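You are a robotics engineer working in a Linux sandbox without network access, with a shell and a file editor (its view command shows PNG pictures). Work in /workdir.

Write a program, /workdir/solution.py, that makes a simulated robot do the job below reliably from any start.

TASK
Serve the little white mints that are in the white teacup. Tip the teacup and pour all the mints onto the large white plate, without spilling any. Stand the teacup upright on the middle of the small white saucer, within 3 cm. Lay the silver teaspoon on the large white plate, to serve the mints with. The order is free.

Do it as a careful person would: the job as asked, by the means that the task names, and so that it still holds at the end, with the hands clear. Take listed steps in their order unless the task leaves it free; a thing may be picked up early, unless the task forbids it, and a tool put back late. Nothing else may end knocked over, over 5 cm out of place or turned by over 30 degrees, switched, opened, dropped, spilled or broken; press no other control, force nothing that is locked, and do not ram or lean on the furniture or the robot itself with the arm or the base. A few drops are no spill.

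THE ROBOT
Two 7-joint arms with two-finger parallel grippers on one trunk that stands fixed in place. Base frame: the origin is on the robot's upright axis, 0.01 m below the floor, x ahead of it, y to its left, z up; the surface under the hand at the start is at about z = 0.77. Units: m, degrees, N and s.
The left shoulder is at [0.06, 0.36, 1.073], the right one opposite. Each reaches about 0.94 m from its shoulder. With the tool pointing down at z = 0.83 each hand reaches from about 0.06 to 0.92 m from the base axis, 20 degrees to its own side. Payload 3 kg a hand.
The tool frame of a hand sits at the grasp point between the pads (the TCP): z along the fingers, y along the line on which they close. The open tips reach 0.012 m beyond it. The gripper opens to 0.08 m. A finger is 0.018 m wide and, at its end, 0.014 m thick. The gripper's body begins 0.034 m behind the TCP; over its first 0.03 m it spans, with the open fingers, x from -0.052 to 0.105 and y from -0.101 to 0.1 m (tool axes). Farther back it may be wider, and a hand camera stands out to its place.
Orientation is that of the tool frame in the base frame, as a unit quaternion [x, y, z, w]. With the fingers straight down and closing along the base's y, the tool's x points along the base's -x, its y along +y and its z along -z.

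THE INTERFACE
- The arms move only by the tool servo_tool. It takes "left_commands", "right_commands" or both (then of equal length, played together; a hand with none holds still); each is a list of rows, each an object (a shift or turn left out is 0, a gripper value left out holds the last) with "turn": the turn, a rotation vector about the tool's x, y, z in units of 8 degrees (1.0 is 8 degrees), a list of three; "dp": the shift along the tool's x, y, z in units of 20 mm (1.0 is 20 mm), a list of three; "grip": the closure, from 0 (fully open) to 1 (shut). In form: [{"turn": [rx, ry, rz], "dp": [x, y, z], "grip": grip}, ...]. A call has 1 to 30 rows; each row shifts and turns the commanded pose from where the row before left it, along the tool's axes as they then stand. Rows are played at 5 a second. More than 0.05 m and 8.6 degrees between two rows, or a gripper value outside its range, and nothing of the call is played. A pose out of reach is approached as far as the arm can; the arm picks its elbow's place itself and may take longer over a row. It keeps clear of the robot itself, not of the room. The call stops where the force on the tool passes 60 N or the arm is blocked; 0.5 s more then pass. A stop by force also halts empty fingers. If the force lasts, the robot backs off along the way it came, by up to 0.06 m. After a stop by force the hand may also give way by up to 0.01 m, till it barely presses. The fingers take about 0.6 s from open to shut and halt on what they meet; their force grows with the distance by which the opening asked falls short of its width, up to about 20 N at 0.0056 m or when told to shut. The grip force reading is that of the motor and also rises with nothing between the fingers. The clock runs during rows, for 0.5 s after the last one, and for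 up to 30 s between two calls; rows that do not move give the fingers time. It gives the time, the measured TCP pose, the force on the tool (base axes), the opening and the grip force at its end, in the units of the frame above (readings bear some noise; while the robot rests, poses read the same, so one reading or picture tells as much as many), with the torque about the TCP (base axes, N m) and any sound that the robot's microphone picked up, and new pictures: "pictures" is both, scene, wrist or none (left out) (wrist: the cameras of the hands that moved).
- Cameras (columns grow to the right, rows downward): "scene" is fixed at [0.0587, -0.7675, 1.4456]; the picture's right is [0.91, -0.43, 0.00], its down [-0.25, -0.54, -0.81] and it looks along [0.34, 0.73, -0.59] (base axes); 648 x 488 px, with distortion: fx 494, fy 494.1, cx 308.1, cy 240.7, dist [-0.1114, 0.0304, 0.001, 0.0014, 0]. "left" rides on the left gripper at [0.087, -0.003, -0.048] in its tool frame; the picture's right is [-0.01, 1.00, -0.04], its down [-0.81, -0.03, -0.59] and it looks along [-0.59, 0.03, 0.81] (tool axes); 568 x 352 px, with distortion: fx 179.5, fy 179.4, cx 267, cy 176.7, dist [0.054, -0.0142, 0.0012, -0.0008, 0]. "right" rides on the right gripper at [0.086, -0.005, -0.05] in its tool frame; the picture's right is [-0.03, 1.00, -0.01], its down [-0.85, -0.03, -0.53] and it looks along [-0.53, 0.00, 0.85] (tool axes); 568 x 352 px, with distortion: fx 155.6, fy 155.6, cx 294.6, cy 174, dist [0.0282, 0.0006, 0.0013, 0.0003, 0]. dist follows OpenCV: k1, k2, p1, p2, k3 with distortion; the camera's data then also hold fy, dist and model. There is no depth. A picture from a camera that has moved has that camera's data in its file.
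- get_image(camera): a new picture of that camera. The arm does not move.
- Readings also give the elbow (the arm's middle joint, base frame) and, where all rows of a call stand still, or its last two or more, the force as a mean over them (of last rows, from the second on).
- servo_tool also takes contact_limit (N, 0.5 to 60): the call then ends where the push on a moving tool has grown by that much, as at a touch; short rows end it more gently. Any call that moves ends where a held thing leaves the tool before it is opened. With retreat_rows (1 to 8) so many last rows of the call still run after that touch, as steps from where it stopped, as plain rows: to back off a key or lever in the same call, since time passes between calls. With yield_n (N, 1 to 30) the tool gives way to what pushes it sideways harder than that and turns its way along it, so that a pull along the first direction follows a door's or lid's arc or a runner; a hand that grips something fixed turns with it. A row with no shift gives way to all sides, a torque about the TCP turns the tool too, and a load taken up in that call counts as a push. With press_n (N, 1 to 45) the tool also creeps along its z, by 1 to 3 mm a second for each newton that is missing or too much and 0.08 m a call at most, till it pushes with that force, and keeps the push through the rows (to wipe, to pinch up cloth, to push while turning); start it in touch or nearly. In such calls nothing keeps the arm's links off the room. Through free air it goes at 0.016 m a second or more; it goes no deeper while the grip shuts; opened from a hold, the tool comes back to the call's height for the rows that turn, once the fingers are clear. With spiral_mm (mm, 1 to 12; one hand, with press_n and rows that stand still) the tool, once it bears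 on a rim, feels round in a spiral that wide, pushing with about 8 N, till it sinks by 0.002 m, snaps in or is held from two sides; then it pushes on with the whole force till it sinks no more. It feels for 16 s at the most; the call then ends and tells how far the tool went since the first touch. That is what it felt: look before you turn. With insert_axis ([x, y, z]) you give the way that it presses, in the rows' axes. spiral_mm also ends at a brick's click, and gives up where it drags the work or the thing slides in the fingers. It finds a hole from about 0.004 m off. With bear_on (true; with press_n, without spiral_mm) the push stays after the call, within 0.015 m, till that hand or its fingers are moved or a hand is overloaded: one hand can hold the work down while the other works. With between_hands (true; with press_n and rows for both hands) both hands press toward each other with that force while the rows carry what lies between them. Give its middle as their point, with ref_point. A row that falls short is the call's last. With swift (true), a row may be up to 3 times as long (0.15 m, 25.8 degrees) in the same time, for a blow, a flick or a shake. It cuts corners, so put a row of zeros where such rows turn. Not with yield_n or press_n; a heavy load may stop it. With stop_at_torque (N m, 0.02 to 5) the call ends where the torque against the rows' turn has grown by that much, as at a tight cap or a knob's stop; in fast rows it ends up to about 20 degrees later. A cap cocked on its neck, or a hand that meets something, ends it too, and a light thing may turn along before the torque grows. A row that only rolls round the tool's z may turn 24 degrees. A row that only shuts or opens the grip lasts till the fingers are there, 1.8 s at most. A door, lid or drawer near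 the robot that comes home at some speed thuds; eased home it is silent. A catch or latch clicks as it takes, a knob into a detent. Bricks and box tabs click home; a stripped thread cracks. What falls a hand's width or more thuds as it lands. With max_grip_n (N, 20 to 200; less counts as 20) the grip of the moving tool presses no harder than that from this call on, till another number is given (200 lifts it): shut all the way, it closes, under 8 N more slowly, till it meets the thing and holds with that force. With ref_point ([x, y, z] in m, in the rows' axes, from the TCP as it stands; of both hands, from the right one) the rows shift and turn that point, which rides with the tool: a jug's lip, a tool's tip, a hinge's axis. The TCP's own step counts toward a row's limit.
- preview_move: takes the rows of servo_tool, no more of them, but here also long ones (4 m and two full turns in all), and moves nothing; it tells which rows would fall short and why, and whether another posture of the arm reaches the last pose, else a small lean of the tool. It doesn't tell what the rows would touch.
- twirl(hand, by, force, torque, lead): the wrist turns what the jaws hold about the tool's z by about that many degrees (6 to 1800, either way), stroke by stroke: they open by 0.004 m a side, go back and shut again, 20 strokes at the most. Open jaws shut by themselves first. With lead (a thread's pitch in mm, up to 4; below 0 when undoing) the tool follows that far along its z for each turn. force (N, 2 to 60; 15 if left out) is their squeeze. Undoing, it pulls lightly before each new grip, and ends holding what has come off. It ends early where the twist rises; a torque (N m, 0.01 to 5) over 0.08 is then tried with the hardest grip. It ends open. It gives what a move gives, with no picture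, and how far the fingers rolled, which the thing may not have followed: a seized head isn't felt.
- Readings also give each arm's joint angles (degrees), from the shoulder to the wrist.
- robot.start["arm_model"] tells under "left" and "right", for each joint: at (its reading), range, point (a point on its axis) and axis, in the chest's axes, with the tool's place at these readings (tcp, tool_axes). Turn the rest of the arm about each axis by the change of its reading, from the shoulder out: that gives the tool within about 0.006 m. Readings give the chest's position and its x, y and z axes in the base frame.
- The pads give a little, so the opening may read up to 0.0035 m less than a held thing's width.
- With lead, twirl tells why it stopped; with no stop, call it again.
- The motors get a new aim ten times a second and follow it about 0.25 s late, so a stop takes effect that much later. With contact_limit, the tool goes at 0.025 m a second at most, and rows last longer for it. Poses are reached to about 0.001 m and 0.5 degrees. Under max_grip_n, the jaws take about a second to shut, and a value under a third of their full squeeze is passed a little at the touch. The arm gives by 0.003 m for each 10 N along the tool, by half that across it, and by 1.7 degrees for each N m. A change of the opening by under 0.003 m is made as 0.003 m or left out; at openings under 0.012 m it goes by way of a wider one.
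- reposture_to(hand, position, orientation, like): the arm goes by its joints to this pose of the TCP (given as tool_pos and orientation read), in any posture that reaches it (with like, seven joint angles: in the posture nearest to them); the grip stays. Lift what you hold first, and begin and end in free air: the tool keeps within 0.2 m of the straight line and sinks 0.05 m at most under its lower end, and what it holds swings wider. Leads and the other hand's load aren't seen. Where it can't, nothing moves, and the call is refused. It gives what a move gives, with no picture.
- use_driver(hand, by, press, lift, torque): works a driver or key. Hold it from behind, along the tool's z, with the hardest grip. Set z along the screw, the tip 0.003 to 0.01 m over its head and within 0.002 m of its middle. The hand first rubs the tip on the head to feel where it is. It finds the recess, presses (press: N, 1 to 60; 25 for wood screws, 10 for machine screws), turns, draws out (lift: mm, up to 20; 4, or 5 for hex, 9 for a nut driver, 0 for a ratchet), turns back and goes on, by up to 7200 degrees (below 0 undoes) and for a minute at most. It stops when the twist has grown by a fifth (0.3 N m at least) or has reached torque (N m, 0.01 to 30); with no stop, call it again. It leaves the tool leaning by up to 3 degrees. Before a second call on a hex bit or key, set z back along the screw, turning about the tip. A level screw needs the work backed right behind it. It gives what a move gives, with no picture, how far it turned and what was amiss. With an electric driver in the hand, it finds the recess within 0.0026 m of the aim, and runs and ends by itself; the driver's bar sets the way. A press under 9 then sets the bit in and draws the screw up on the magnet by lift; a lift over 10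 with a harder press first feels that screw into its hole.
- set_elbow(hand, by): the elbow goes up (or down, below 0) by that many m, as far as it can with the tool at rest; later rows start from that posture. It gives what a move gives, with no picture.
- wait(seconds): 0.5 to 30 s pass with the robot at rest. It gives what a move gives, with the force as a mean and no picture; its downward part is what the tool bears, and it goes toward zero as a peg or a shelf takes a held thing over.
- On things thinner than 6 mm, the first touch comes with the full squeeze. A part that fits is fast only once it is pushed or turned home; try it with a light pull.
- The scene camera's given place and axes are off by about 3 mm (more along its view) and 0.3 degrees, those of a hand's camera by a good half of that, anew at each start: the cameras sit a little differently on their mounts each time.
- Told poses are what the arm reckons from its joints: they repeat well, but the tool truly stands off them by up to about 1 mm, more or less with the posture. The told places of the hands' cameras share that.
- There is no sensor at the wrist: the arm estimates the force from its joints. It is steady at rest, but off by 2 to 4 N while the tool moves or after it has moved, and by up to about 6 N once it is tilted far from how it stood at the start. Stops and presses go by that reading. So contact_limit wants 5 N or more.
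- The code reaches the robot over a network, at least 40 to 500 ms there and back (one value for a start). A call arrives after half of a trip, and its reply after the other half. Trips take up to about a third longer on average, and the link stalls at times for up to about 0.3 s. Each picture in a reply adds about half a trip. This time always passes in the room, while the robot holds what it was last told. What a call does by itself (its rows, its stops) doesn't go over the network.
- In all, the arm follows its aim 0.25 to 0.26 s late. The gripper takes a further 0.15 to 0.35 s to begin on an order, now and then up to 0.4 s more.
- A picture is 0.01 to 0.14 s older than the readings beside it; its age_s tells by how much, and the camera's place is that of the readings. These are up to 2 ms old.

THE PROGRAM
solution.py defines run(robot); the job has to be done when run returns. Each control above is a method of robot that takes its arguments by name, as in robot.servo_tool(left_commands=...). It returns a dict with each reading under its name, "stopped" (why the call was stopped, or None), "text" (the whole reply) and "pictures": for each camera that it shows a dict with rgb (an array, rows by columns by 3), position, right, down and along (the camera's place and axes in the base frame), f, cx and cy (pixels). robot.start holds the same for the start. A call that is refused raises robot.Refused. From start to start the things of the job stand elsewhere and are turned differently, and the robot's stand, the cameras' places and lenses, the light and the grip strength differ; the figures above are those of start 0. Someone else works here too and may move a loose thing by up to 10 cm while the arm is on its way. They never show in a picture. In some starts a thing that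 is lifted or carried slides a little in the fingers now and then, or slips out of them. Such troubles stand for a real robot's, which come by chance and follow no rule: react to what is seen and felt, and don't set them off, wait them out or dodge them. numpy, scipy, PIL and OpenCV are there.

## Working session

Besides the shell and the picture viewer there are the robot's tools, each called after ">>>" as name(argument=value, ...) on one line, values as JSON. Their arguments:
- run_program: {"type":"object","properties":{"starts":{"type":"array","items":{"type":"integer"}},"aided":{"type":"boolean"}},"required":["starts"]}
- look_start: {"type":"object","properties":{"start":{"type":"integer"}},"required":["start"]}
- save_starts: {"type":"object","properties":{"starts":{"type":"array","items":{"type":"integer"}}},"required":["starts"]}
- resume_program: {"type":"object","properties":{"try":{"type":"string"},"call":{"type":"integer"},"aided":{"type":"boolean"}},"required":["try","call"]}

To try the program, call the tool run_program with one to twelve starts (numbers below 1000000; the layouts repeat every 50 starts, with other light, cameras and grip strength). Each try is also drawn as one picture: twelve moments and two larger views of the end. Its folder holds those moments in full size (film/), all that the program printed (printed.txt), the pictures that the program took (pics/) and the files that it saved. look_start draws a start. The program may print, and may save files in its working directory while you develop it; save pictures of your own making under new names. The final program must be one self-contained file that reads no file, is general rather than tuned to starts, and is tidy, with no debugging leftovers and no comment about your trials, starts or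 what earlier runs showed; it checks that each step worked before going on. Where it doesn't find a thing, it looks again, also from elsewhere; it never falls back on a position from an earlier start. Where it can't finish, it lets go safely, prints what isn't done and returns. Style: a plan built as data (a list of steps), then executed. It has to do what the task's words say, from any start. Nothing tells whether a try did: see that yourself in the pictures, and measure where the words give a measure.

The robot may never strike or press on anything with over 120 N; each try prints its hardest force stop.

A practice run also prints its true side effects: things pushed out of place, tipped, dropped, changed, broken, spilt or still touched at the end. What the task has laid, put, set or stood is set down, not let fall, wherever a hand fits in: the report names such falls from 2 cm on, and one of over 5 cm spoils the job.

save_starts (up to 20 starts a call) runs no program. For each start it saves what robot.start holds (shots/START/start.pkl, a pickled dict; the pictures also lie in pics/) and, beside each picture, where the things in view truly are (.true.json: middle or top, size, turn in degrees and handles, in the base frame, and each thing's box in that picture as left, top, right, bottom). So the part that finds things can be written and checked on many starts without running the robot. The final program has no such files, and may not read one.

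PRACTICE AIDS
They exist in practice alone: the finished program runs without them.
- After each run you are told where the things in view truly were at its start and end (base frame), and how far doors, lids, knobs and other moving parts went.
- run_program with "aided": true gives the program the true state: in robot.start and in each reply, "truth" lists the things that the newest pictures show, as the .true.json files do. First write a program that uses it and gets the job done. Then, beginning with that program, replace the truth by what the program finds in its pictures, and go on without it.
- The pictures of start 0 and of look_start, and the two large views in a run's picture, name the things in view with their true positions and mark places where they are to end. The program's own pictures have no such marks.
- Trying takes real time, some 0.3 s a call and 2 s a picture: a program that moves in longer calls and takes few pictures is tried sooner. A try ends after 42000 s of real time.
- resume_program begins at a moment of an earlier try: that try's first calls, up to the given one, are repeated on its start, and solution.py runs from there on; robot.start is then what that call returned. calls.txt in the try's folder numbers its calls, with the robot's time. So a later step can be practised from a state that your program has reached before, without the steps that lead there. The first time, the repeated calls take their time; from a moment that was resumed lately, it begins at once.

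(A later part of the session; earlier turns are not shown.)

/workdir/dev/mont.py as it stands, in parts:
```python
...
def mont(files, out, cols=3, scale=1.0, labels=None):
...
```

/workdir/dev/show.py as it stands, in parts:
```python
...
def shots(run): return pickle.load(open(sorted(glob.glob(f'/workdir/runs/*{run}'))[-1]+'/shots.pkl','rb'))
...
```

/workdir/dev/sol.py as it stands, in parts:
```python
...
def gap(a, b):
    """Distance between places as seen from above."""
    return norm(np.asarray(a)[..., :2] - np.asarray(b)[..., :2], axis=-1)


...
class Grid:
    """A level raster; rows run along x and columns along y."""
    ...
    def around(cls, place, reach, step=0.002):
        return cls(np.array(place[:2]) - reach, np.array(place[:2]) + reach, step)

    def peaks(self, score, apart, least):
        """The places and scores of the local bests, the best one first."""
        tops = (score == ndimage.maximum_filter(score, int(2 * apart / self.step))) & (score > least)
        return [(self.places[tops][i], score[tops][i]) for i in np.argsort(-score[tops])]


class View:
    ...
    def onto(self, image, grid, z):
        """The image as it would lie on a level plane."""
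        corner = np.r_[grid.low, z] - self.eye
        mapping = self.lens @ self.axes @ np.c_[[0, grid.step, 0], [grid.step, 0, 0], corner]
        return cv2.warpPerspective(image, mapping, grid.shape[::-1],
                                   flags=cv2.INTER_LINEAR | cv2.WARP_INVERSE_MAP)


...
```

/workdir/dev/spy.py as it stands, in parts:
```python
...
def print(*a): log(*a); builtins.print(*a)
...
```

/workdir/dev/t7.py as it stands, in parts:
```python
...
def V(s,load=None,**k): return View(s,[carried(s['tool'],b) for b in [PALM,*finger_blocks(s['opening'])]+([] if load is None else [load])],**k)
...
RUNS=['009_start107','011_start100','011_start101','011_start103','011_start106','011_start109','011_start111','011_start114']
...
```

View /workdir/tmp/a.jpg

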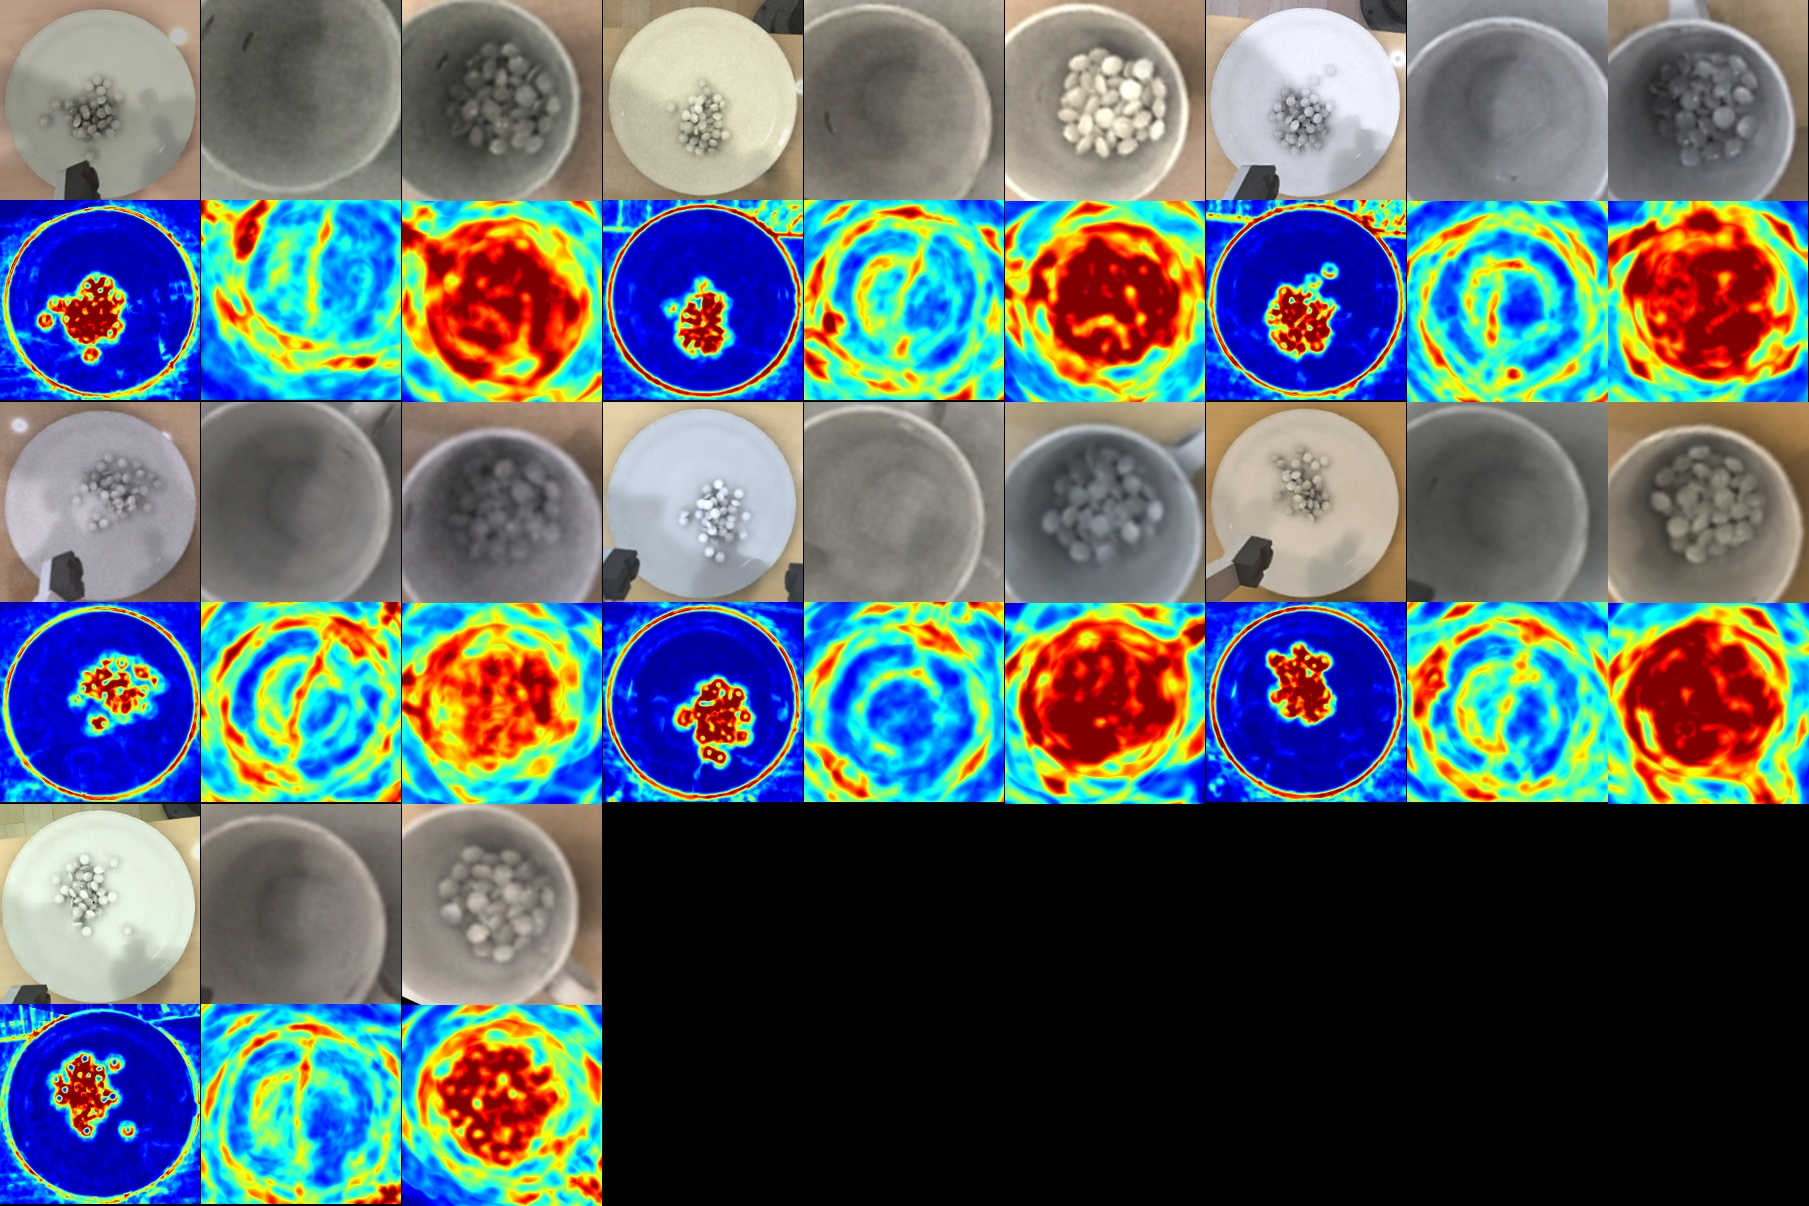

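```bash
cd /workdir/dev && cat > t10.py <<'E'
from t8 import *
ims=[]
def blobs(views,g,z):
    out=[]
    for v in views:
        L=np.log(v.onto(v.rgb,g,z).mean(2)+20); s=.0026/g.step
        xx,xy,yy=(ndimage.gaussian_filter(L,s,o)*s*s for o in((2,0),(1,1),(0,2)))
        out.append(-(xx+yy)/2-np.hypot((xx-yy)/2,xy))
    return np.median(out,0)
for r in RUNS:
    A=shots(r); S=[s for s in A if s['tag'].endswith('run/close_views')]
    if len(S)<8: continue
    o=[]
    for kind,SS,z,R in(('plate',S[4:8],.011,.1),('cup',S[:4],.016,.1),('cup',A[18:22],.02,.1)):
        vs=[V(s) for s in SS]; P=SS[0]['places'][kind]; g=Grid.around(P[:3,3],R,R/100); z=SS[0]['table']+z
        b=blobs(vs,g,z); ims.append(np.vstack([vs[0].onto(vs[0].rgb,g,z)[...,::-1].astype(np.uint8),cv2.applyColorMap((b*12000).clip(0,255).astype(np.uint8),2)]))
        b*=gap(g.places,P[:3,3])<(.024 if kind=='cup' else .08)
        o.append(np.array([s*1000 for p,s in g.peaks(b,.004,.001)]).round().astype(int))
    print(r,*o)
mont(ims,'../tmp/a.jpg',9,.8)
E
python t10.py
```

```text
009_start107 [89 73 66 58 55 55 54 54 50 46 43 37 35 31 31 28 26 24 24 23 21 20 19 18 18 16 12 12 12 10 10 10  9  9  8  8  7  7  7  7  7  7  7  6  6  6  6  6  6  6  6  6  6  6  6  6  6  6  6  6  5  5  5  5  5  5
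  5  5  5  5  5  5  5  5  5  5  5  5  5  5  5  5  5  5  5  5  5  5  5  5  5  5  5  5  5  5  5  5  5  5  5  5  5  5  5  5  5  5  5  5  5  5  5  5  5  5  5  5  5  5  5  5  5  5  5  5  5  5  5  5  5  5
  5  5  5  5  5  4  4  4  4  4  4  4  4  4  4  4  4  4  4  4  4  4  4  4  4  2] [15  9  8  8  6  6  5  5  5  5  5  4  4  3  2  2  2] [108 102  83  77  73  69  64  60  59  54  50  41  25  23  21  16  10   3]
011_start101 [88 85 82 76 75 73 66 62 62 60 57 55 54 53 52 51 50 43 43 39 38 35 27 23 20 14 14 11 10  9  9  9  9  8  8  8  8  8  8  7  7  7  7  7  7  7  7  7  7  7  7  7  7  6  6  6  6  6  6  6  6  6  6  6  6  6
  6  6  6  6  6  6  6  6  6  6  6  6  6  6  6  6  6  6  6  6  6  6  6  6  6  6  6  6  6  6  6  6  6  6  6  6  6  6  6  6  5  5  5  5  5  5  5  5  5  5  5  5  5  5  5  5  5  5  5  5  5  5  5  5  5  5
  5  5  5  5  5  5  5  5  5  5  5  5  5  5  5  5  5  5  5  5  5  5  5  5  5  5  5  5  5  5  5  5  5  5  5  5  5  5  4  4  4  4  4  4  4  4  4  4  4  3  2] [11 11 10  9  9  8  7  5  5  2  1] [140 132 120 102  91  88  81  75  75  73  61  56  48  46  41  38  30  25  16  13]
011_start103 [100  94  88  86  74  66  63  60  56  54  48  45  45  42  34  31  29  27  21  19  19  18  17  17  17  17  16  15  15  13  12  12  10  10  10  10  10  10   9   9   8   7   7   7   7   7   7   7   7
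   7   7   7   6   6   6   6   6   6   6   6   6   6   6   6   6   6   6   6   6   6   6   6   6   6   6   6   6   6   6   6   6   6   6   6   6   6   6   6   6   6   6   6   6   6   6   6   6   6
   5   5   5   5   5   5   5   5   5   5   5   5   5   5   5   5   5   5   5   5   5   5   5   5   5   5   5   5   5   5   5   5   5   5   5   5   5   5   5   5   5   5   5   5   5   5   5   5   5
   5   5   5   5   5   5   5   5   5   5   5   5   5   5   5   5   5   5   5   5   5   5   5   5   5   4   4   4   4   4   4   4   4   4   4   2] [14 13 11 11 11 10 10  9  6] [70 70 65 65 50 45 35 30 25 21  7  6  2]
011_start106 [95 89 79 75 74 73 71 66 59 59 56 53 52 45 41 40 39 38 38 34 33 32 31 30 25 24 19 17 14 13 12 12 12 11 11  9  9  9  9  8  8  8  8  8  8  7  7  7  7  7  7  7  7  7  7  7  7  7  7  7  6  6  6  6  6  6
  6  6  6  6  6  6  6  6  6  6  6  6  6  6  6  6  6  6  6  6  6  6  6  6  6  6  6  6  6  6  6  6  6  5  5  5  5  5  5  5  5  5  5  5  5  5  5  5  5  5  5  5  5  5  5  5  5  5  5  5  5  5  4  4  4  4
  4  4  4  4  4  4  4  4  4  4  4  4  4  4  4  4  4  4  3  3  3  3  3  3  2  2  2] [12 10  9  8  7  5  5  4  4  4  2  1  1  1] [94 83 71 61 57 39 38 36 35 30 29 16 13 12  4]
011_start109 [90 86 84 84 83 80 76 71 70 70 66 66 65 63 61 53 52 52 50 49 42 41 40 39 26 22 13 11 11 10  9  9  8  7  7  7  7  7  7  6  6  6  6  6  6  6  6  6  6  6  6  6  6  6  6  6  6  6  6  6  6  6  6  6  6  6
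  5  5  5  5  5  5  5  5  5  5  5  5  5  5  5  5  5  5  5  5  5  5  5  5  5  5  5  5  5  5  5  5  5  5  5  5  5  5  5  5  5  5  5  5  5  5  5  5  5  5  5  5  5  5  5  5  5  5  5  5  5  5  5  5  5  5
  5  5  5  5  5  4  4  4  4  4  4  4  4  4  4  4  4  4  4  4  4  4  4  2  1] [17 14 12 11 11 10  9  9  9  8  5  4  4  4  4] [95 86 83 72 64 60 58 54 53 49 43 34 31 13 11  9]
011_start111 [80 74 71 70 68 67 67 66 65 63 63 55 42 41 40 40 36 36 32 28 26 20 20 19 15 14 13 13 11 10 10  9  9  8  7  7  7  7  7  7  7  7  6  6  6  6  6  6  6  6  6  6  6  6  6  6  6  6  6  6  6  6  6  6  6  6
  6  5  5  5  5  5  5  5  5  5  5  5  5  5  5  5  5  5  5  5  5  5  5  5  5  5  5  5  5  5  5  5  5  5  5  5  5  5  5  5  5  5  5  5  5  5  5  5  5  5  5  5  5  5  5  5  5  5  5  5  5  5  5  5  5  5
  4  4  4  4  4  4  4  4  4  4  4  4  4  4  4  4  4  4  4  4  4  4  4  4  4  4  3  3  3  2] [15 10  9  8  7  7  6  5  3] [105  90  86  80  71  62  61  59  57  41  36  33  29  24  23  14  11   9   5]
011_start114 [93 70 63 60 54 50 48 47 46 45 44 42 41 41 41 31 29 29 25 23 23 23 18 15 14 14 14 12 12 11 10 10  9  9  8  8  7  7  6  6  6  6  6  6  6  6  6  6  6  6  6  6  6  6  6  6  6  5  5  5  5  5  5  5  5  5
  5  5  5  5  5  5  5  5  5  5  5  5  5  5  5  5  5  5  5  5  5  5  5  5  5  5  5  5  5  5  5  5  5  5  5  5  5  5  5  5  5  5  5  5  5  5  5  5  5  5  5  5  5  5  5  5  5  5  5  5  5  5  5  5  5  5
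  5  5  5  5  5  5  5  5  5  5  5  5  5  5  5  5  5  5  5  5  5  5  5  5  5  5  5  5  4  4  4  4  4  4  4  4] [12 11 10  9  8  7  6  6  4  3  1] [106  99  86  72  71  71  58  53  53  47  39  32  28  25  22  11   4   4]
```

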